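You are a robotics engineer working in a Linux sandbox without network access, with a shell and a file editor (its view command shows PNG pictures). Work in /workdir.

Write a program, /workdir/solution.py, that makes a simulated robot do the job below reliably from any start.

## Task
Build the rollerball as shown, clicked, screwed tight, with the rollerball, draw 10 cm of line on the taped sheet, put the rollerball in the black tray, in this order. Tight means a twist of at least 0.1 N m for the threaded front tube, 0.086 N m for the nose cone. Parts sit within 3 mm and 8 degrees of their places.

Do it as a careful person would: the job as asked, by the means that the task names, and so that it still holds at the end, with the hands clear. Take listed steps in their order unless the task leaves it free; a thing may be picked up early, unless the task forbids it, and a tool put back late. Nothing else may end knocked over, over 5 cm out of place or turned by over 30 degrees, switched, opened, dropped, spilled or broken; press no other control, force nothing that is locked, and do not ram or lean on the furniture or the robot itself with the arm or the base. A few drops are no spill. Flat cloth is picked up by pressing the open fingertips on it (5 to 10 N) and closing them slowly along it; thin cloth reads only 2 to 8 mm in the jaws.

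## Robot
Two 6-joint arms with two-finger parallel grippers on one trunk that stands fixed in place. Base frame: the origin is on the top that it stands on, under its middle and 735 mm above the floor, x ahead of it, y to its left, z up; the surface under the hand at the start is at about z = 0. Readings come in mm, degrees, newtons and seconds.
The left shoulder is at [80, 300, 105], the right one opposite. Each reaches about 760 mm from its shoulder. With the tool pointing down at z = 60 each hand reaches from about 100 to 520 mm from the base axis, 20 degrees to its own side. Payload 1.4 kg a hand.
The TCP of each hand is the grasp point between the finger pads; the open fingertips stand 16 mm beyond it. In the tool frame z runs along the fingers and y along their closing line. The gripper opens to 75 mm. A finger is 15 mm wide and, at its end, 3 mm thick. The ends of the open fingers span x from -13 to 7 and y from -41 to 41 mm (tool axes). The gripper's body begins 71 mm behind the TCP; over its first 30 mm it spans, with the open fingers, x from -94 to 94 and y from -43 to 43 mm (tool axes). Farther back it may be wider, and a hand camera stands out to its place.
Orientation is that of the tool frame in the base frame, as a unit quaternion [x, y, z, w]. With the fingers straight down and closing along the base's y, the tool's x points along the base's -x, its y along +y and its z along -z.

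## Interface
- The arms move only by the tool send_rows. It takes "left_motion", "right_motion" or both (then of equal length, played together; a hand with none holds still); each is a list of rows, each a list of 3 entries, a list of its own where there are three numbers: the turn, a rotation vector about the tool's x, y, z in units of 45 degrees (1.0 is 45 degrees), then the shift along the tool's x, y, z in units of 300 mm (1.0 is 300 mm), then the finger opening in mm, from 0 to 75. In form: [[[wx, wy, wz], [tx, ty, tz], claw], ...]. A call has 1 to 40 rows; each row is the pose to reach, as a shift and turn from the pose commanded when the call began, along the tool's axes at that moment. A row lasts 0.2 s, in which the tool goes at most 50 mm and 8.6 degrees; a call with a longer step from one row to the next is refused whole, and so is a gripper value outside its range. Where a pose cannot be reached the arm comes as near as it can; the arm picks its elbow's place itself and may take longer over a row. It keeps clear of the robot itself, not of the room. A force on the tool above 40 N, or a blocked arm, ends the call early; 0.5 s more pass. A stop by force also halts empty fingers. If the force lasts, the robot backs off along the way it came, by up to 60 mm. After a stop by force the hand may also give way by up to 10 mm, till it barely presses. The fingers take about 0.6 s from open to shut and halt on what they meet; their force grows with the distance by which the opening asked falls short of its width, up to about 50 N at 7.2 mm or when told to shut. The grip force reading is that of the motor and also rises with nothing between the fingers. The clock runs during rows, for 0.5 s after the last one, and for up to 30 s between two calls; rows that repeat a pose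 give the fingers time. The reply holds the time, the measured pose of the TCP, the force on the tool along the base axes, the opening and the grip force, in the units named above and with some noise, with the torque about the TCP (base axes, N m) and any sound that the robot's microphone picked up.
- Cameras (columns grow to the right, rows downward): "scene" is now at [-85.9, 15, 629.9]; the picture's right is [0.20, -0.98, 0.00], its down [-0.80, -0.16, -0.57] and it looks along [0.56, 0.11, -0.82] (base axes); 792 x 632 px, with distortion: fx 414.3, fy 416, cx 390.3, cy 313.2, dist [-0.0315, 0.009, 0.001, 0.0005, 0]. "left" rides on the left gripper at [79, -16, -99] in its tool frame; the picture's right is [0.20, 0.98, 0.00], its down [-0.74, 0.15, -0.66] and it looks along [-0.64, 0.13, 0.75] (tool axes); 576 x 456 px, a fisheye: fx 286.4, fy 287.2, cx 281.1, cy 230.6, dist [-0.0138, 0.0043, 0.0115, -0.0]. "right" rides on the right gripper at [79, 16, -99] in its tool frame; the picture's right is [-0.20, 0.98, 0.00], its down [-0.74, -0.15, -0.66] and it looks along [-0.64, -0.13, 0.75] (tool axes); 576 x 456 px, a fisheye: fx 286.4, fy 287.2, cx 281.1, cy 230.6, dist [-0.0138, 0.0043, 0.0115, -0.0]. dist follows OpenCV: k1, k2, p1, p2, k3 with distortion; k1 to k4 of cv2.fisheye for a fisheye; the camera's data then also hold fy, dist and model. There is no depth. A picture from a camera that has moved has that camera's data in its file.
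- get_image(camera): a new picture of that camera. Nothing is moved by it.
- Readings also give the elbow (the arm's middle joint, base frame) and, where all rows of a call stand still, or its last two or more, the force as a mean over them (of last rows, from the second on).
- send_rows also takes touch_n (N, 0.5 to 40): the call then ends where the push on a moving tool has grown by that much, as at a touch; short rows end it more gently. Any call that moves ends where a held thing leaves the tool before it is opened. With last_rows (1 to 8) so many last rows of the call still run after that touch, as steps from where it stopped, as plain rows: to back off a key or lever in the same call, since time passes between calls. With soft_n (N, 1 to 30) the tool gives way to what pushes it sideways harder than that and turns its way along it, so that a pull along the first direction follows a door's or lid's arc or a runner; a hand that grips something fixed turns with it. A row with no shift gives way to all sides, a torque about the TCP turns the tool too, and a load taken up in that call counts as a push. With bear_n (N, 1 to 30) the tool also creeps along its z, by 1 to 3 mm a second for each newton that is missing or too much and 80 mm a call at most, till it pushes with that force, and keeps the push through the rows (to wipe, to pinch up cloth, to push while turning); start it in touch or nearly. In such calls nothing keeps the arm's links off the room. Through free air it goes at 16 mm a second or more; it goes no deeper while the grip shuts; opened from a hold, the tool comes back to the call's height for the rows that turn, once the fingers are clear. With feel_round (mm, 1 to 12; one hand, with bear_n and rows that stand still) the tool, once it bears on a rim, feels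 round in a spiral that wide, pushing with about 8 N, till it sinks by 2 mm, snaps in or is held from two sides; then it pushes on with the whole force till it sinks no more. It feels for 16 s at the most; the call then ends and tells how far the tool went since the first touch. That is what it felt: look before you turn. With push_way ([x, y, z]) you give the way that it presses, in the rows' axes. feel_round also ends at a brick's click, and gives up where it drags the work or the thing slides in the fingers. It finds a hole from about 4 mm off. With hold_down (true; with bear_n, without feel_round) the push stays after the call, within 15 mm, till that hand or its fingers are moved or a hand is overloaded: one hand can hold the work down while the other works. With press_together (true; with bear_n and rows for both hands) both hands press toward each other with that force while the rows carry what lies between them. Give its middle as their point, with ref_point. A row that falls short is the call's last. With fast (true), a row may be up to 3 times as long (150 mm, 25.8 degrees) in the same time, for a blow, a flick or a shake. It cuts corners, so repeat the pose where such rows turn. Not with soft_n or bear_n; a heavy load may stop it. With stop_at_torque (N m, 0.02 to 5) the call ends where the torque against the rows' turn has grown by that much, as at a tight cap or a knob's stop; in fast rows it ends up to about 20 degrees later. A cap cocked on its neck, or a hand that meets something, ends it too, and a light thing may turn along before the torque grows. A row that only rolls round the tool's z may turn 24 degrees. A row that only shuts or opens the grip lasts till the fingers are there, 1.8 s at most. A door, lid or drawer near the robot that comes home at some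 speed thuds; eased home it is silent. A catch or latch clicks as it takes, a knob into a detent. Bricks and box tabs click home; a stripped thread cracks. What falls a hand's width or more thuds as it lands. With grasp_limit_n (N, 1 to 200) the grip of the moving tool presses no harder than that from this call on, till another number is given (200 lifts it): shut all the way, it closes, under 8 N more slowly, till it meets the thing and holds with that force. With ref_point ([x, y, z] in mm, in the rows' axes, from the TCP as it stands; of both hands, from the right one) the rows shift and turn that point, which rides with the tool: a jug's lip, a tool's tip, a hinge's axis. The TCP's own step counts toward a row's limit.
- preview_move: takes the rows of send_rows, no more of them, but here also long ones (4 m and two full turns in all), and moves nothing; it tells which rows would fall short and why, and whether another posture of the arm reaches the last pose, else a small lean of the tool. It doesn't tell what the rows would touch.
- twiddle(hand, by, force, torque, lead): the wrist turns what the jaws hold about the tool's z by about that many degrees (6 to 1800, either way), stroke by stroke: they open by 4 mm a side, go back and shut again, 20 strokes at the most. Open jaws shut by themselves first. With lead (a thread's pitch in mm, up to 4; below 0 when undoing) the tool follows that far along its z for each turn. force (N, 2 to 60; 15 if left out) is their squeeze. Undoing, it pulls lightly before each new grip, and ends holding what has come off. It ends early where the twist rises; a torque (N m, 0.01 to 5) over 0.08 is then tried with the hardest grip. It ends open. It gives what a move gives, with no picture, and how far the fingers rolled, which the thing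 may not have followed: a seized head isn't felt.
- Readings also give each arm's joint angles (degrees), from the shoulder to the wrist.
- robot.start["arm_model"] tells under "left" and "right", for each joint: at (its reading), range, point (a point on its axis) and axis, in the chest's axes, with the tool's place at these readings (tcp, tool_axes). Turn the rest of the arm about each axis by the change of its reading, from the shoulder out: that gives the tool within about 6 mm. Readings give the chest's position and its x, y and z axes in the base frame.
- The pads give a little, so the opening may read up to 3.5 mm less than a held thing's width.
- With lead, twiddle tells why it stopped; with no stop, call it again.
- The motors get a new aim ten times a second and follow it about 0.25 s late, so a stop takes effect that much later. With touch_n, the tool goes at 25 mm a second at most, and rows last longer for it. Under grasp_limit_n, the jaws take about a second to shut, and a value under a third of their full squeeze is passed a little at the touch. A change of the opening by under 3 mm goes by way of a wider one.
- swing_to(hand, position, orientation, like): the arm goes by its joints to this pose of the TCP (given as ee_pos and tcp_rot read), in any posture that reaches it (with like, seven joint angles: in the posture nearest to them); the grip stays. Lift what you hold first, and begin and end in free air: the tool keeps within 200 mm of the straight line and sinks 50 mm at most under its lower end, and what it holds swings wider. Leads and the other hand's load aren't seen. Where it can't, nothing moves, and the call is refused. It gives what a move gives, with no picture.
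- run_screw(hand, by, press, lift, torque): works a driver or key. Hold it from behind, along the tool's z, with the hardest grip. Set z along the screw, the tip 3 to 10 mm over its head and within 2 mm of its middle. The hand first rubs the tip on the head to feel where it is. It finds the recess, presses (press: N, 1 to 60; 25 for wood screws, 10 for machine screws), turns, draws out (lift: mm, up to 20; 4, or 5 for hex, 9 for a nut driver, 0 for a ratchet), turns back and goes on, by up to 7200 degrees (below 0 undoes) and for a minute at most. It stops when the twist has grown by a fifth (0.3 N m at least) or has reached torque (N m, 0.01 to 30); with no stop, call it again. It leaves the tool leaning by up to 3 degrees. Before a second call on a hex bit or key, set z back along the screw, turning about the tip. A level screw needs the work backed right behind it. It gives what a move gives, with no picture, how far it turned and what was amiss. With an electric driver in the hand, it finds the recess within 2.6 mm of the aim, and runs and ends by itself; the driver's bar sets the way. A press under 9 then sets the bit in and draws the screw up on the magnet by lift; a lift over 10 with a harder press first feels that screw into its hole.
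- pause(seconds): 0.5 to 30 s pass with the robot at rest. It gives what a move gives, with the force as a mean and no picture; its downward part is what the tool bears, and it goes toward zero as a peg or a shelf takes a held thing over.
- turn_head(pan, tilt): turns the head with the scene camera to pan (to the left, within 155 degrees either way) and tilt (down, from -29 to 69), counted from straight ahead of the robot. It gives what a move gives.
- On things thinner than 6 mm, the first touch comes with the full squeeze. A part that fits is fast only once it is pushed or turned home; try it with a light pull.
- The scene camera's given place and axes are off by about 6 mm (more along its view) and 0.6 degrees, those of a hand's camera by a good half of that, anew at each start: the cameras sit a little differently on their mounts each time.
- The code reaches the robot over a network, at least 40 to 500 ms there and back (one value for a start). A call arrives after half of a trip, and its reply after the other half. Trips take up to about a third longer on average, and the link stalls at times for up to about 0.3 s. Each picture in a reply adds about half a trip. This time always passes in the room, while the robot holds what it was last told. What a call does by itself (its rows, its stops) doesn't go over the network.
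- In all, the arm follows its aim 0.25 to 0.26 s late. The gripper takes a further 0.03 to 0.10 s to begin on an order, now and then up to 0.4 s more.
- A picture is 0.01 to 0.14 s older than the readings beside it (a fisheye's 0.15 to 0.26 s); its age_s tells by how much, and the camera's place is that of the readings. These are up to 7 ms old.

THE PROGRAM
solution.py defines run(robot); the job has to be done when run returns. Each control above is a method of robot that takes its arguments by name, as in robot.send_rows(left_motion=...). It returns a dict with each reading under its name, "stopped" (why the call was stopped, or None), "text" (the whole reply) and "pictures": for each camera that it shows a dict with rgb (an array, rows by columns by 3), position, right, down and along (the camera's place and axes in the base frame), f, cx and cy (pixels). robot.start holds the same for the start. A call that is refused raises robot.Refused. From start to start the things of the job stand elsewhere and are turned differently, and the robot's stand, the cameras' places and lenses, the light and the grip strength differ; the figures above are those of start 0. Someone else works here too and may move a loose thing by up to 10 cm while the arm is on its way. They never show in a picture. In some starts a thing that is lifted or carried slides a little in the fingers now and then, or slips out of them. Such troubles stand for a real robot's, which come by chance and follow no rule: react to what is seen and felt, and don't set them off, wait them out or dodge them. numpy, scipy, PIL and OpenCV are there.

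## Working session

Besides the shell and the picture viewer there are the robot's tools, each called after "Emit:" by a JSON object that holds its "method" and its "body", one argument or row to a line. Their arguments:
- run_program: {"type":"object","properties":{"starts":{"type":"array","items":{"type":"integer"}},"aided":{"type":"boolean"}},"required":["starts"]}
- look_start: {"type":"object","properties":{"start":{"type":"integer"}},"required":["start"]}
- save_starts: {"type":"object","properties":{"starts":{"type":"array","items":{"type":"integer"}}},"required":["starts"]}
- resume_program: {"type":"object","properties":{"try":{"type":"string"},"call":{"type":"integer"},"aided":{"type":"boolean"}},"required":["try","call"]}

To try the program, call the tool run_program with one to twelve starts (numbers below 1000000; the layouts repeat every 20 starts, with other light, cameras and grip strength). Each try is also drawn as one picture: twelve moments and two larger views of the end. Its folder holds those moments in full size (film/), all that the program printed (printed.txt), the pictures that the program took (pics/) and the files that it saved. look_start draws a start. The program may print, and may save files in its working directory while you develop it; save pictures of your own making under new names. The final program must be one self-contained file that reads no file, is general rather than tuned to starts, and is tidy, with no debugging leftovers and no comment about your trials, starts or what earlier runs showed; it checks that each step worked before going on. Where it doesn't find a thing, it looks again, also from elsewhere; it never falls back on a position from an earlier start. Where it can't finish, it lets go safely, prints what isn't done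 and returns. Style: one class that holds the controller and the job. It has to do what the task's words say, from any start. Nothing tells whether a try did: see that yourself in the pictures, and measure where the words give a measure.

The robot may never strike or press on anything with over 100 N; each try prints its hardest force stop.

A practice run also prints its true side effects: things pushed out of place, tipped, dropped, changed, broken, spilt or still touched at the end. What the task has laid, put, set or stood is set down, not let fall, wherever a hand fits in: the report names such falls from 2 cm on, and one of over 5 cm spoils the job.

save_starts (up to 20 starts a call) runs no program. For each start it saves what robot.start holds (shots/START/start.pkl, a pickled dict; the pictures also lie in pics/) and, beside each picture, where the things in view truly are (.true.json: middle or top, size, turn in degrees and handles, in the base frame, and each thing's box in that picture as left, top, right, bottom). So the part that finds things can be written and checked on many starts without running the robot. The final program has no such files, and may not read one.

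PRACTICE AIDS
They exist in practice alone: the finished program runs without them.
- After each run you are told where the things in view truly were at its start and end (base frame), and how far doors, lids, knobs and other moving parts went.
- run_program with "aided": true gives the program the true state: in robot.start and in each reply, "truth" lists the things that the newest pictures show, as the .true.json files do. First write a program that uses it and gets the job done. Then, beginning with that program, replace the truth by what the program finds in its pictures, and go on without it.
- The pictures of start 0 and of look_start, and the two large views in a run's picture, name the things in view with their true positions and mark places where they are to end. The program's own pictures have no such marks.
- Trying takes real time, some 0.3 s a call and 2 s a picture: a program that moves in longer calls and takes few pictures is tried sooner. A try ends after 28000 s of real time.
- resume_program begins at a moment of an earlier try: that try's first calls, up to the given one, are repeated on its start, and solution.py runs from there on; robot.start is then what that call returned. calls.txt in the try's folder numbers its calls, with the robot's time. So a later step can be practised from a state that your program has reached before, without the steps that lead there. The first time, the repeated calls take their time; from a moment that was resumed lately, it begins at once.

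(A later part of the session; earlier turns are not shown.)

View /workdir/v/a.png

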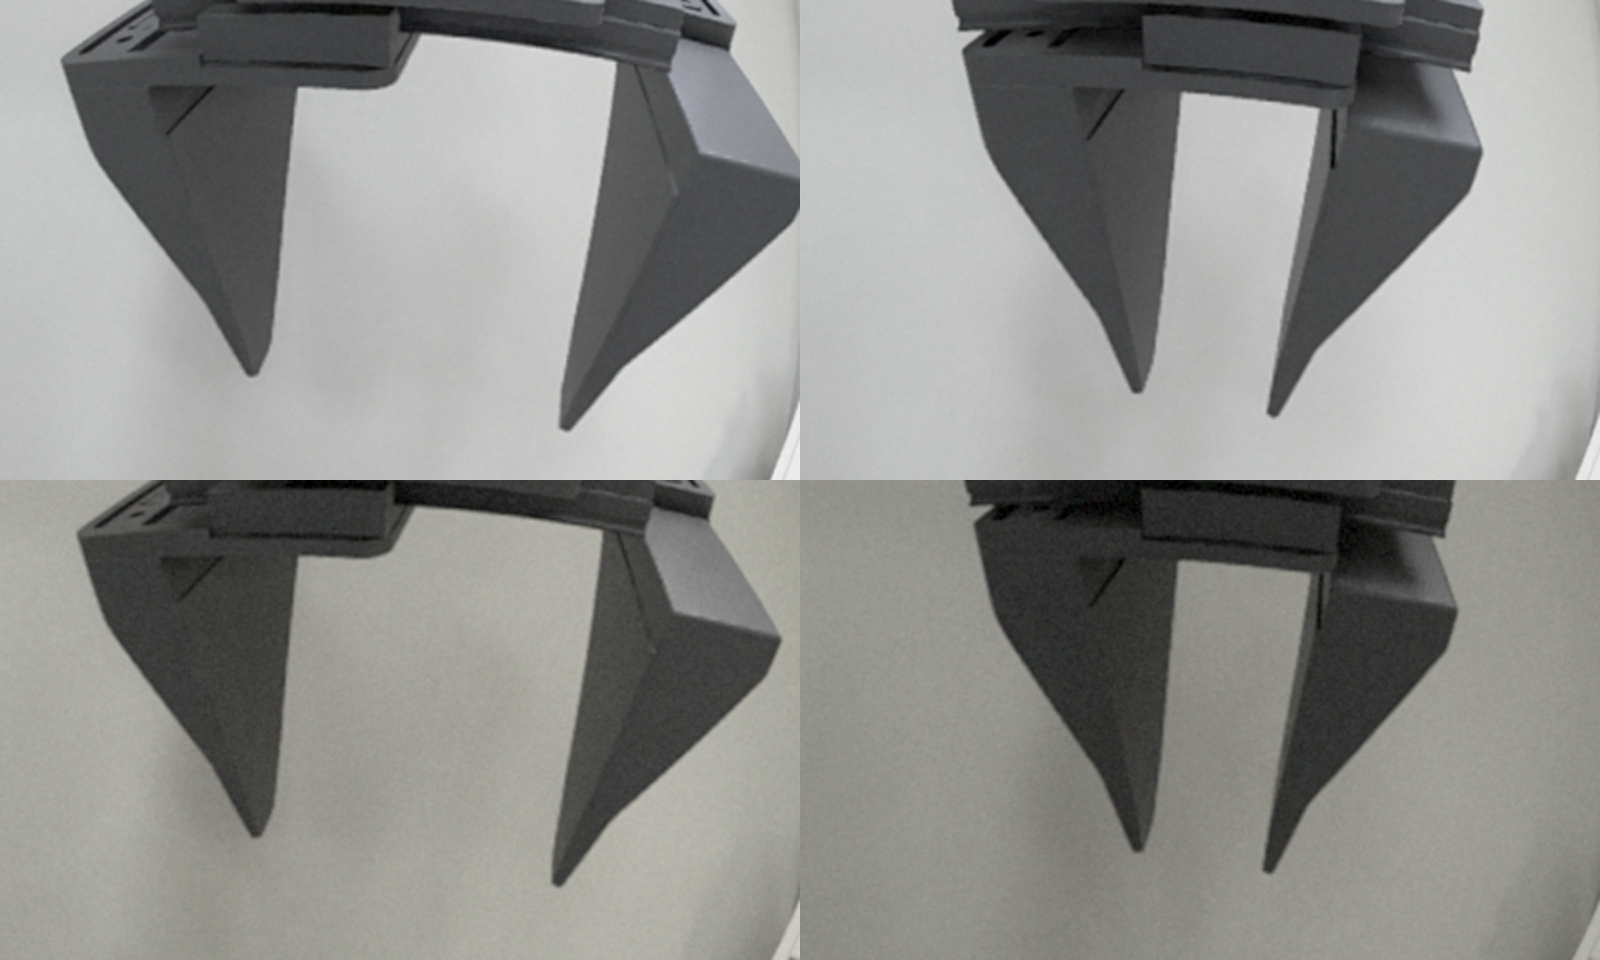

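```bash
cd /workdir; ls; ls dev dev/src; ls runs; cat dev/src/00_head.py dev/src/10_geom.py dev/src/20_solids.py
```

```text
dev
pics
runs
shots
solution.py
start0
v
dev:
003_start0.pkl
003_start5.pkl
005_start0.fit
005_start17.fit
__pycache__
base.py
e1.py
e2.py
e3.py
e4.py
eng.py
f1.py
f2.py
f3.py
g1.py
g2.py
geo.py
k1.py
kin.py
lab.py
mk.sh
mos.py
pnp.py
pnp2.py
src
t1.py
t2.py
t3.py
t4.py
t5.py
t6.py
t7.py
t8.py
t9.py
x1.py
x10.py
x11.py
x12.py
x13.py
x2.py
x3.py
x4.py
x5.py
x6.py
x7.py
x8.py
x9.py

dev/src:
00_head.py
10_geom.py
20_solids.py
30_vision.py
002_start0
003_start0
003_start17
003_start5
004_start0
005_start0
005_start17
007_start17
008_start17
009_start17
010_start17
011_start17
012_start17
013_start17
014_start17
015_start17
016_start17
017_start17
018_start17
019_start17
"""Build the rollerball, draw a line with it and lay it in the tray, all with the left hand.

Lengths are in mm, angles in degrees, poses are 4 x 4 matrices. Things are found by fitting the
edges of simple solids to the pictures. The same fit calibrates the arm and its camera.
"""
from types import SimpleNamespace as Record

import cv2
import numpy as np
from scipy.ndimage import map_coordinates
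from scipy.spatial.transform import Rotation

UP = np.array([0.0, 0.0, 1.0])
JOINTS = [0, 1, 3, 4, 5, 6]  # the readings that belong to real joints


# ---------------------------------------------------------------- poses and the arm

def turn(x=0.0, y=0.0, z=0.0):
    """The rotation matrix of a rotation vector."""
    return cv2.Rodrigues(np.radians([x, y, z]))[0]


def angles(rotation):
    """The rotation vector of a rotation matrix or a pose."""
    return Rotation.from_matrix(rotation[:3, :3]).as_rotvec(degrees=True)


def pose(place=(0, 0, 0), rotation=None):
    result = np.eye(4)
    result[:3, 3] = place
    if rotation is not None:
        result[:3, :3] = rotation
    return result


def nudge(change):
    """The pose of three shifts and a rotation vector."""
    return pose(change[:3], turn(*change[3:]))


def inverse(frame):
    return pose(-frame[:3, :3].T @ frame[:3, 3], frame[:3, :3].T)


def carry(frame, points):
    return np.asarray(points, float) @ frame[:3, :3].T + frame[:3, 3]


def shifted(frame, shift):
    return pose(shift) @ frame


def turned(frame, rotation, point):
    """A pose after a rotation about a point."""
    return pose(point - rotation @ point, rotation) @ frame


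def length(vectors):
    return np.linalg.norm(vectors, axis=-1)


def unit(vectors):
    return vectors / np.maximum(length(vectors)[..., None], 1e-9)


def between(a, b):
    """The shortest rotation vector that takes direction a to direction b."""
    axis = np.cross(a, b)
    return unit(axis) * np.degrees(np.arctan2(length(axis), a @ b))


def heading(vector):
    return np.degrees(np.arctan2(vector[1], vector[0]))


def pointing(yaw, tilt):
    """The tool pointing down, tilted towards the heading yaw, with the closing line level."""
    return turn(z=yaw) @ turn(y=-tilt) @ np.diag([-1.0, 1.0, -1.0])


def arm_of(start):
    model, chest = start['arm_model']['left'], np.array(start['chest position'])
    tool = Rotation.from_matrix(np.array(model['tool_axes']).T).as_matrix()
    return Record(zero=np.array(model['at'])[JOINTS], limits=np.array(model['range'])[JOINTS],
                  points=np.array(model['point'])[JOINTS] + chest,
                  axes=unit(np.array(model['axis'])[JOINTS]), tool=pose(model['tcp'] + chest, tool))


def forward(arm, joints):
    """The tool's pose at these joint angles, and each joint's axis and a point on it."""
    frame, axes, points = np.eye(4), [], []
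    for axis, point, angle in zip(arm.axes, arm.points, joints - arm.zero):
        axes.append(frame[:3, :3] @ axis)
        points.append(carry(frame, point))
        rotation = turn(*axis * angle)
        frame = frame @ pose(point - rotation @ point, rotation)
    return frame @ arm.tool, np.array(axes), np.array(points)


def joints_for(arm, goal, joints, margin=0.0):
    """The joint angles nearest to a goal pose from a first guess, and what is left to go."""
    for _ in range(60):
        tool, axes, points = forward(arm, joints)
        left = np.r_[goal[:3, 3] - tool[:3, 3], 150 * np.radians(angles(goal @ inverse(tool)))]
        if length(left) < 0.005:
            break
        slope = np.vstack([np.cross(axes, tool[:3, 3] - points).T, 150 * axes.T])
        step = np.degrees(np.linalg.solve(slope.T @ slope + 4 * np.eye(6), slope.T @ left))
        step *= min(1.0, 25 / np.abs(step).max())
        joints = np.clip(joints + step, arm.limits[:, 0] + margin, arm.limits[:, 1] - margin)
    return joints, length(left)


def reading_error(arm, joints, offsets, sag):
    """What takes the tool's pose as read to its true pose: joint offsets and sag under its weight."""
    tool, axes, points = forward(arm, joints)
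    weight = tool[:3, 3] - 110 * tool[:3, 2]
    lever = (np.cross(weight - points[1:4], -UP) * axes[1:4]).sum(1) / 100
    return forward(arm, joints + offsets + np.r_[0, sag * lever, 0, 0])[0] @ inverse(tool)


# ---------------------------------------------------------------- solids
# A solid has edges(eye): points on its edges as seen from there, with their directions;
# holds(points, margin): which points lie inside it; and a bounding sphere (middle, reach).

def segment(a, b, step=1.5):
    a, b = np.asarray(a, float), np.asarray(b, float)
    count = max(1, int(length(b - a) / step))
    along = (np.arange(count)[:, None] + 0.5) / count
    return np.hstack([a + along * (b - a), np.tile(unit(b - a), (count, 1))])


def circle(z, radius, step=1.5):
    angle = np.linspace(0, 2 * np.pi, max(10, int(2 * np.pi * radius / step)), endpoint=False)
    cos, sin = np.cos(angle), np.sin(angle)
    return np.stack([radius * cos, radius * sin, z + 0 * cos, -sin, cos, 0 * cos], 1)


def lathe(outside, bore=0.0, rims=None, step=1.5):
    """A turned part. outside: (height, radius) from the bottom up; rims: the circles that show."""
    heights, radii = np.array(outside, float).T
    if rims is None:
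        rims = list(outside) + ([(heights[-1], bore)] if bore else [])

    def edges(eye):
        found = [circle(z, radius, step) for z, radius in rims]
        for (z0, r0), (z1, r1) in zip(outside, outside[1:]):
            if z1 - z0 < 2:
                continue
            cosine = (r0 + (r1 - r0) * (eye[2] - z0) / (z1 - z0)) / max(length(eye[:2]), 1e-6)
            for side in (-1, 1) if abs(cosine) < 1 else ():
                angle = np.arctan2(eye[1], eye[0]) + side * np.arccos(cosine)
                out = np.array([np.cos(angle), np.sin(angle), 0])
                found.append(segment(r0 * out + z0 * UP, r1 * out + z1 * UP, step))
        return np.vstack(found)

    def holds(points, margin):
        z, radius = points[..., 2], np.hypot(points[..., 0], points[..., 1])
        return ((z > heights[0] - margin) & (z < heights[-1] + margin)
                & (radius < np.interp(z, heights, radii) + margin) & (radius > (bore - margin if bore else -1)))

    return Record(edges=edges, holds=holds, middle=UP * (heights[0] + heights[-1]) / 2,
                  reach=np.hypot(np.ptp(heights) / 2, radii.max()))


def prism(corners, low, high, step=1.5, inset=0.0, upright=False):
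    """An upright prism over a convex, anticlockwise outline. Its top edges show, less an inset."""
    corners = np.c_[corners, np.zeros(len(corners))]
    sides = unit(np.roll(corners, -1, 0) - corners)
    normals = np.cross(sides, UP)
    found = [segment(a + inset * side + high * UP, b - inset * side + high * UP, step)
             for a, b, side in zip(corners, np.roll(corners, -1, 0), sides)]
    if upright:
        found += [segment(a + low * UP, a + high * UP, step) for a in corners]

    def holds(points, margin):
        return ((points[..., 2] > low - margin) & (points[..., 2] < high + margin)
                & (points @ normals.T < (corners * normals).sum(1) + margin).all(-1))

    middle = corners.mean(0)
    return Record(edges=lambda eye: np.vstack(found), holds=holds, middle=middle + UP * (low + high) / 2,
                  reach=np.hypot((high - low) / 2, length(corners - middle).max()))


def rectangle(size):
    return np.array([(1, 1), (-1, 1), (-1, -1), (1, -1)]) * np.array(size) / 2


def joined(*pieces):
    """One solid of several, each given with its shift."""
    pieces = [(solid, np.array(shift, float)) for solid, shift in pieces]
    middles = np.array([solid.middle + shift for solid, shift in pieces])
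    middle = (middles.min(0) + middles.max(0)) / 2
    return Record(
        edges=lambda eye: np.vstack([solid.edges(eye - shift) + np.r_[shift, 0, 0, 0] for solid, shift in pieces]),
        holds=lambda points, margin: np.any([solid.holds(points - shift, margin) for solid, shift in pieces], 0),
        middle=middle, reach=max(length(m - middle) + solid.reach for m, (solid, _) in zip(middles, pieces)))
```

```bash
cd /workdir; cat dev/src/30_vision.py; cat dev/eng.py; cat dev/mk.sh; cat dev/k1.py
```

```text
# ---------------------------------------------------------------- pictures

def to_pixels(lens, points):
    """Where points in the camera's frame show in its picture."""
    k, x, y, z = lens['dist'], points[..., 0], points[..., 1], points[..., 2]
    if lens['model'] == 'fisheye':
        off = np.maximum(np.hypot(x, y), 1e-9)
        angle = np.arctan2(off, z)
        a2 = angle * angle
        scale = angle * (1 + a2 * (k[0] + a2 * (k[1] + a2 * (k[2] + a2 * k[3])))) / off
        u, v = x * scale, y * scale
    else:
        a, b = x / np.maximum(z, 1), y / np.maximum(z, 1)
        r2 = np.minimum(a * a + b * b, 3)
        scale = 1 + r2 * (k[0] + r2 * (k[1] + r2 * k[4]))
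        u = a * scale + 2 * k[2] * a * b + k[3] * (r2 + 2 * a * a)
        v = b * scale + 2 * k[3] * a * b + k[2] * (r2 + 2 * b * b)
    return np.stack([lens['f'] * u + lens['cx'], lens['fy'] * v + lens['cy']], -1)


def to_rays(lens, pixels):
    """The directions of a fisheye's pixels in the camera's frame."""
    k = lens['dist']
    flat = (np.asarray(pixels, float) - [lens['cx'], lens['cy']]) / [lens['f'], lens['fy']]
    angle = off = length(flat)
    for _ in range(6):
        a2 = angle * angle
        angle = off / (1 + a2 * (k[0] + a2 * (k[1] + a2 * (k[2] + a2 * k[3]))))
    return np.concatenate([unit(flat) * np.sin(angle)[..., None], np.cos(angle)[..., None]], -1)


def camera_of(picture):
    axes = np.array([picture['right'], picture['down'], picture['along']]).T
    return pose(picture['position'], Rotation.from_matrix(axes).as_matrix())


def sample(image, pixels):
    """An image's values between its pixels."""
    where = [pixels[..., 1], pixels[..., 0]]
    if image.ndim == 2:
        return map_coordinates(image, where, order=1, mode='nearest')
    return np.stack([map_coordinates(plane, where, order=1, mode='nearest') for plane in np.moveaxis(image, 2, 0)], -1)


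def in_picture(image, pixels, border=3):
    return ((pixels > border) & (pixels < np.array(image.shape[1::-1]) - 1 - border)).all(-1)


def edge_maps(image):
    """For eight directions, how clearly each pixel lies on an edge across that direction (0 to 1)."""
    smooth = cv2.GaussianBlur(255 * (image / 255) ** 0.7, (0, 0), 0.7)
    dx, dy = cv2.Sobel(smooth, -1, 1, 0, scale=0.125), cv2.Sobel(smooth, -1, 0, 1, scale=0.125)
    slopes = np.array([length(dx * np.cos(a) + dy * np.sin(a)) for a in np.arange(8) * np.pi / 8])
    clear = np.maximum(slopes - np.roll(slopes, 4, 0), 0)
    return (clear / (clear + 9)).astype(np.float32)


def hidden(points, solid, frame, margin):
    """Which points in the camera's frame lie behind a solid."""
    rays, distance = unit(points), length(points)
    middle = carry(frame, solid.middle)
    near = length(np.cross(rays, middle)) < solid.reach + margin + 1
    depths = (rays[near] @ middle)[:, None] + np.arange(-solid.reach, solid.reach, 1.0)
    inside = solid.holds(carry(inverse(frame), rays[near, None] * depths[..., None]), margin)
    result = np.zeros(len(points), bool)
    result[near] = (inside & (depths < distance[near, None] - 0.7) & (depths > 20)).any(1)
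    return result


def outline(shot, solid, frame, blockers=()):
    """The edge points of a solid that show in a shot, with their pixels and normals there.

    frame takes the solid to the camera's frame; blockers are (solid, frame, margin) likewise.
    """
    edges = solid.edges(inverse(frame)[:3, 3])
    edges = edges[in_picture(shot.image, to_pixels(shot.lens, carry(frame, edges[:, :3])))]
    for blocker in ((solid, frame, -0.25), *blockers):
        edges = edges[~hidden(carry(frame, edges[:, :3]), *blocker)]
    pixels = to_pixels(shot.lens, carry(frame, edges[:, :3]))
    along = unit(to_pixels(shot.lens, carry(frame, edges[:, :3] + 0.1 * edges[:, 3:])) - pixels)
    return Record(points=edges[:, :3], pixels=pixels, normals=along[:, ::-1] * [1, -1])


def match_scores(shot, line, radius):
    """How well an outline fits the shot's edges at each whole shift of up to radius pixels."""
    if shot.maps is None:
        shot.maps = np.pad(edge_maps(shot.image), ((0, 0), (80, 80), (80, 80)))
    bins = np.round(np.arctan2(line.normals[:, 1], line.normals[:, 0]) * 8 / np.pi).astype(int) % 8
    total = np.zeros((2 * radius + 1, 2 * radius + 1), np.float32)
    for k, (u, v) in zip(bins, np.round(line.pixels).astype(int) + 80):
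        total += shot.maps[k, v - radius:v + radius + 1, u - radius:u + radius + 1]
    return total / max(len(bins), 1)


def match(shot, line, radius):
    """The best shift of an outline, with a slight preference for small ones, and its score."""
    scores = match_scores(shot, line, radius)
    steps = np.arange(-radius, radius + 1)
    weighted = scores * (1 - 0.12 * (steps[:, None] ** 2 + steps ** 2) / radius ** 2)
    v, u = np.unravel_index(weighted.argmax(), scores.shape)
    return np.array([u - radius, v - radius]), float(scores[v, u])


def trace(image, line, reach, shift=(0, 0), least=10):
    """The edge points found across an outline, within reach pixels of it."""
    steps = np.arange(-reach - 1.5, reach + 1.51, 0.5)
    start = line.pixels + shift
    across = start[:, None] + line.normals[:, None] * steps[:, None]
    along = (line.normals[:, ::-1] * [1, -1])[:, None]
    values = sum(sample(image, across + k * along) for k in (-1, 0, 1)) / 3
    slope = length(values[:, 4:] - values[:, :-4])
    steps, rows = steps[2:-2], np.arange(len(start))
    peak = np.clip((slope * np.exp(-0.7 * (steps / reach) ** 2)).argmax(1), 1, len(steps) - 2)
    for _ in range(2):
        peak = np.clip(peak + np.argmax([slope[rows, peak + k] for k in (-1, 0, 1)], 0) - 1, 1, len(steps) - 2)
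    before, top, after = (slope[rows, peak + k] for k in (-1, 0, 1))
    offset = steps[peak] + 0.25 * (before - after) / np.minimum(before - 2 * top + after, -1e-6)
    good = (top > least) & (top >= before) & (top >= after)
    return Record(points=line.points[good], normals=line.normals[good],
                  pixels=(start + line.normals * offset[:, None])[good])


def misfit(lens, found, frame):
    return ((to_pixels(lens, carry(frame, found.points)) - found.pixels) * found.normals).sum(1)


def adjust(values, priors, views, tolerance, rounds=3):
    """Change named values so that the solids' edges come to lie on the edges found.

    priors maps the names to be changed to (mean, spread). Each view has a lens, the names it
    depends on, frames(values) with the solids' poses in its camera, and found, their edges.
    """
    spans, size = {}, 0
    for name, (mean, _) in priors.items():
        spans[name] = np.arange(size, size + len(mean))
        size += len(mean)
    means = np.concatenate([mean for mean, _ in priors.values()])
    weights = np.concatenate([np.broadcast_to(spread, len(mean)) for mean, spread in priors.values()]) ** -2.0

    def misfits(view, trial):
        frames = view.frames(trial)
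        return np.concatenate([misfit(view.lens, found, frames[name]) for name, found in view.found.items()])

    for _ in range(rounds):
        now = np.concatenate([values[name] for name in priors])
        normal, pull = np.diag(weights), weights * (now - means)
        for view in views:
            names = [name for name in view.names if name in priors]
            left = misfits(view, values)
            slope = np.array([(misfits(view, {**values, name: values[name] + step}) - left) * 1000
                              for name in names for step in np.eye(len(values[name])) / 1000])
            trust = slope / (1 + (left / tolerance) ** 2) / max(tolerance, 0.7) ** 2
            which = np.concatenate([spans[name] for name in names])
            normal[np.ix_(which, which)] += trust @ slope.T
            pull[which] += trust @ left
        now = now - np.linalg.solve(normal, pull)
        values.update({name: now[span] for name, span in spans.items()})


import glob,pickle,json,sys,os
for f in sorted(glob.glob('/workdir/dev/src/[0-3]*.py')): exec(compile(open(f).read(),f,'exec'))
np.set_printoptions(precision=2,suppress=True,linewidth=200)
def mkshot(pic,st):
    read=pose(st['left_ee_pos'],Rotation.from_quat(st['left_tcp_rot']).as_matrix())
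    return Record(lens=pic,image=pic['rgb'].astype(np.float32),maps=None,read=read,joints=np.array(st['left_joint angles'])[JOINTS],gap=st['left_finger_gap'],mount=inverse(read)@camera_of(pic))
def oldshots(run):
    L=pickle.load(open(glob.glob(f'/workdir/runs/{run}*')[0]+'/log.pkl','rb'))
    return [mkshot(e['rep']['pictures']['left'],e['state']) for e in L if e['what']=='img' and e['cam']=='left'],L[0]['rep']
def startshot(n):
    st=pickle.load(open(f'/workdir/shots/{n}/start.pkl','rb')); return mkshot(st['pictures']['left'],st)
def draw(shot,sets,c=None,w=None,k=3,gam=0.7):
    im=(255*(shot.image[...,::-1]/255)**gam).astype(np.uint8); H,W=im.shape[:2]
    if c is None: x,y,w,h=0,0,W,H
    else:
        w,h=(2*w,2*w) if np.isscalar(w) else w; x,y=np.clip(np.int32(c)-[w//2,h//2],0,[W-w,H-h])
    im=cv2.resize(im[y:y+h,x:x+w],None,fx=k,fy=k,interpolation=cv2.INTER_CUBIC)
    for P,col in sets:
        for u in P: cv2.circle(im,np.int32(((u-[x,y]+.5)*k-.5).round()),1 if k>2 else 0,col,-1)
    return np.ascontiguousarray(im[::-1,::-1])
def sheet(ims,n=None,path='/workdir/v/a.png'):
    n=n or max(1,1800//ims[0].shape[1]); ims=list(ims)
    while len(ims)%n and len(ims)>n: ims.append(ims[0]*0)
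    cv2.imwrite(path,np.vstack([np.hstack(ims[i:i+n]) for i in range(0,len(ims),n)]))
#!/bin/bash
cat /workdir/dev/lab.py /workdir/dev/$1 > /workdir/solution.py
from kin import *
import json,glob
def truth(s):
    T={}
    for f in glob.glob(f'../shots/{s}/pics/*.true.json'):
        d=json.load(open(f)); d=d if isinstance(d,list) else d.get('things',d)
        for t in d: T[t['name']]=t
    return T
if __name__=='__main__':
    st=pickle.load(open('../shots/0/start.pkl','rb')); A=Arm(st)
    for s in range(20):
        T=truth(s); t=T.get('tray') or T.get('black tray'); c=np.array((t.get('top') or t['centre'])[:2]); out=[]
        for flip in (0,180):
            for tilt in (0,15):
                yaw=t['yaw']+flip; R=ry(-tilt)@rz(yaw)@DOWN
                a=np.degrees(np.arctan2(c[1]-300,c[0]-60))
                q,e=A.ik(np.r_[c,22],R,[-a,40,60,70,90,(yaw-a+180)%360-180],it=100); out.append((round(e),int(q[5])))
        lf=T.get('leaflet',{})
        print(s,T['rollerball']['centre'][:2],c,t['yaw'],round(np.hypot(c[0]-60,c[1]-300)),out,lf.get('centre'),lf.get('size'),lf.get('yaw'))
    B=np.array([270,160,100.]); a=np.degrees(np.arctan2(-140,210))
    for t in (60,75,90):
        for dy in (-90,-60,-30,0,30,60,90):
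            o=[]
            for roll in (0,180):
                R=rz(a+dy)@ry(-t)@DOWN@rz(roll); best=None
                for q0 in ([30,0,110,0,90,0],[0,0,110,0,30,90],[60,0,110,0,150,-90],[0,0,110,0,30,-90],[60,0,110,0,150,90]):
                    q,e=A.ik(B,R,q0,it=100)
                    if best is None or e<best[1]-0.01: best=(q,e)
                o.append((best[0].round().astype(int).tolist(),round(best[1])))
            print(t,dy,o)
```

```bash
cd /workdir; cat dev/lab.py; cat dev/mos.py
```

```text
import numpy as np, cv2, pickle, time, os, sys
sys.path.insert(0,'/workdir/dev')
from kin import *
CAL={17:([0.64,-1.14,0.15,-0.73,0.19,-1.74],[0.29,0.14,0.36]),0:([-1.85,1.12,-1.36,1.22,-1.49,0.44],[-0.03,0.59,-0.09])}
class Lab:
    def __init__(s, robot, n):
        s.r=robot; s.log=[]; s.last=robot.start
        st=pickle.load(open(f'/workdir/runs/005_start{n}/log.pkl','rb'))[0]['rep']
        s.T0={t['name']:t for t in st['truth']}
        s.arm={h:Arm(st,h) for h in ('left','right')}
        s.dq={'left':np.array(CAL[n][0]),'right':np.zeros(6)}; s.gr={'left':np.array(CAL[n][1]),'right':np.zeros(3)}
        if 'left_ee_pos' not in s.last: s.last=robot.pause(seconds=0.5)
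        s.gap={h:min(75.0,s.last[h+'_finger_gap']) for h in ('left','right')}
        s.keep('start',robot.start)
    def keep(s,what,rep,**kw):
        if 'left_ee_pos' in rep: s.last=rep
        s.log.append(dict(what=what,rep=rep,**kw)); return rep
    def save(s): pickle.dump(s.log,open('log.pkl','wb'))
    def q(s,h='left'): return np.array(s.last[h+'_joint angles'])[J]
    def read(s,h='left'): return np.array(s.last[h+'_ee_pos'],float),Rot.from_quat(s.last[h+'_tcp_rot']).as_matrix()
    def corr(s,q,h):
        pp,R,Jk,A,P=s.arm[h].fk(q,True); dq=s.dq[h].copy(); com=pp-R[:,2]*110
        for j,jj in enumerate((1,2,3)): dq[jj]+=s.gr[h][j]*(np.cross(com-P[jj],[0,0,-1])@A[jj])/100
        p1,R1=s.arm[h].fk(q+dq); return p1-pp,R1@R.T
    def true(s,h='left'):
        p,R=s.read(h); dp,dR=s.corr(s.q(h),h); return p+dp,dR@R
    def toread(s,p,R,h):
        q=s.q(h); pr,Rr=p,R
        for i in range(3):
            q,e=s.arm[h].ik(pr,Rr,q); dp,dR=s.corr(q,h); pr,Rr=p-dp,dR.T@R
        return pr,Rr,e
    def rel(s,dp,dR=None,h='left',gap=None,step=30,astep=6,hold=0,dither=0,**kw):
        p,R=s.read(h)
        if gap is not None: s.gap[h]=gap
        t=R.T@np.asarray(dp,float); w=np.zeros(3) if dR is None else R.T@rv(dR)
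        n=int(max(1,np.ceil(np.linalg.norm(t)/step),np.ceil(np.linalg.norm(w)/astep)))
        rows=[[(w*k/n/45).tolist(),(t*k/n/300).tolist(),float(s.gap[h])] for k in range(1,n+1)]
        rows+=[rows[-1]]*hold
        return s.keep('rows',s.r.send_rows(**{h+'_motion':rows},**kw),dp=dp,kw=kw)
    def go(s,p,R,h='left',n=1,tol=0.5,**kw):
        p=np.array(p,float)
        for i in range(n):
            pr,Rr,e=s.toread(p,R,h)
            if e>2: print('unreachable',p,e)
            p0,R0=s.read(h)
            if i and np.linalg.norm(pr-p0)<tol: break
            rep=s.rel(pr-p0,Rr@R0.T,h,**kw)
        return s.last
    def call(s,name,**kw): return s.keep(name,getattr(s.r,name)(**kw),kw=kw)
    def img(s,cam='left',tag=None,names=()):
        rep=s.r.get_image(camera=cam)
        s.keep('img',rep,cam=cam,tag=tag,state={k:v for k,v in s.last.items() if k!='pictures'})
        T={t['name']:t for t in rep.get('truth',[])}
        for n in names:
            for k,t in T.items():
                if n in k: print('   T',k,t.get('centre'),'tilt',t.get('tilt'),'yaw',t.get('yaw'),t.get('foot_top_z'))
        s.T=T
        return rep['pictures'][cam]
    def extra(s):
        return [l for l in s.last['text'].split('\n') if not l.startswith(('time','left_','right_','chest','head','left joints','right joints'))]
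    def show(s,tag='',h='left'):
        l=s.last; p,R=s.true(h)
        print(tag,'t',l['time'],p.round(1),rv(R@DOWN.T).round(1),'F',l[h+'_contact_force'],'M',l[h+'_moment'],'gap',l[h+'_finger_gap'],l[h+'_gripper_force'],s.extra() or '')
def az(p): return np.degrees(np.arctan2(p[1]-300,p[0]-60))
def Rt(p,t,dy=0): return rz(az(p)+dy)@ry(-t)@DOWN
B=np.array([270,160.,0])
def P(b,n):
    bd=b.T0['pen parts board']; G=dict(red=(-66,-26),white=(-22,-26),cone=(22,-26),brass=(66,-26),tube=(-22,26),sleeve=(22,26),refill=(-66,26))
    return np.r_[bd['centre'][:2],0]+rz(bd['yaw'])@np.r_[G[n],0]
Z=np.array([0,0,1.])
def pick(b,n,z,t=10,gap=32,force=20,nm=None):
    p=P(b,n); R=Rt(p,t); p=p-(R[:,2]*14-R[:,0]*0)*[1,1,0]
    b.go([*((p[:2]+B[:2])/2),195],R,gap=gap); b.go(p+Z*110,R); b.go(p+Z*(z+15),R,n=2); b.go(p+Z*z,R,n=4); b.show('at '+n)
    b.img(tag='at')
    b.rel([0,0,0],gap=0,hold=2,grasp_limit_n=force); b.show('grip')
    b.rel([0,0,30],step=10); b.show('up'); b.img(tag='up',names=[nm or n])
    return p
def over(b,z,t=10,nm=None,d=(0,0)):
    p,R=b.true(); b.go([p[0],p[1],150],R); R=Rt(B,t); b.go(B+Z*z+[0,60,0],R); b.go(B+Z*z+[*d,0]-R[:,2]*14*[1,1,0],R,n=4); b.show('over'); b.img(tag='over',names=[nm]); b.img('right',tag='over')
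def path(b,poses,h='left',gap=None,hold=0,**kw):
    if gap is not None: b.gap[h]=gap
    p0,R0=b.read(h); pt,Rt_=b.true(h); q=b.q(h); rows=[]
    for p,R in poses:
        pr,Rr=p,R
        dp,dR=b.corr(q,h); pr,Rr=p-dp,dR.T@R
        for i in range(2):
            q,e=b.arm[h].ik(pr,Rr,q); dp,dR=b.corr(q,h); pr,Rr=p-dp,dR.T@R
        rows.append([(rv(R0.T@Rr)/45).tolist(),(R0.T@(pr-p0)/300).tolist(),float(b.gap[h])])
    rows+=[rows[-1]]*hold
    return b.keep('rows',b.r.send_rows(**{h+'_motion':rows},**kw))
def turn(b,deg,step=8,dz=0,**kw):
    p,R=b.true(); n=int(np.ceil(abs(deg)/step))
    return path(b,[(p+Z*dz*k/n,rz(deg*k/n)@R) for k in range(1,n+1)],**kw)
def bestik(A,p,R,q0):
    out=[]; a=-az(p)
    for s in (q0,[a,0,110,60,90,0],[a-30,0,110,50,30,90],[a+30,0,110,50,150,-90],[a-30,0,110,50,30,-90],[a+30,0,110,50,150,90]):
        q,e=A.ik(p,R,s,it=60,margin=2); out.append((e+0.001*np.abs(q-q0).sum(),q))
    return min(out,key=lambda o:o[0])
def jmove(b,p,R,h='left',gap=None,n2=2,**kw):
    A=b.arm[h]; q0=b.q(h); e,q1=bestik(A,np.array(p,float),R,q0)
    if e>2: print('unreach',p,e)
    n=2
    while True:
        P_=[A.fk(q0+(q1-q0)*k/n) for k in range(n+1)]
        if all(np.linalg.norm(a[0]-c[0])<35 and np.linalg.norm(rv(a[1].T@c[1]))<7 for a,c in zip(P_,P_[1:])): break
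        n+=1
    print('  q',q1.round(),'minz',min(a[0][2] for a in P_).round())
    for i in range(1,n+1,38): path(b,P_[i:i+38],h,gap,**kw)
    b.go(p,R,h,n=n2)
import sys,pickle,numpy as np,cv2,glob
run=sys.argv[1]; d=glob.glob(f'/workdir/runs/{run}*')[0]
L=[e for e in pickle.load(open(d+'/log.pkl','rb')) if e['what']=='img']
idx=eval(sys.argv[2]) if len(sys.argv)>2 else range(len(L)); w=int(sys.argv[3]) if len(sys.argv)>3 else 130; k=float(sys.argv[4]) if len(sys.argv)>4 else 1.5
ims=[]
for i in idx:
    e=L[i]; im=e['rep']['pictures'][e['cam']]['rgb'][...,::-1]
    if e['cam']!='scene':
        cy=190 if e['cam']=='left' else 200
        im=im[max(0,cy-w):max(0,cy-w)+2*w,281-w:281+w][::-1,::-1]
    else: im=cv2.resize(im,(2*w,2*w))
    im=(255*(im/255.)**0.75).astype(np.uint8)
    im=cv2.resize(im,None,fx=k,fy=k,interpolation=cv2.INTER_CUBIC); cv2.putText(im,f"{i} {e.get('tag') or ''}",(4,16),0,0.5,(0,255,255),1); ims.append(im)
n=max(1,int(1600//ims[0].shape[1]))
while len(ims)%n and len(ims)>n: ims.append(ims[0]*0)
cv2.imwrite('/workdir/v/a.png',np.vstack([np.hstack(ims[i:i+n]) for i in range(0,len(ims),n)]))
```

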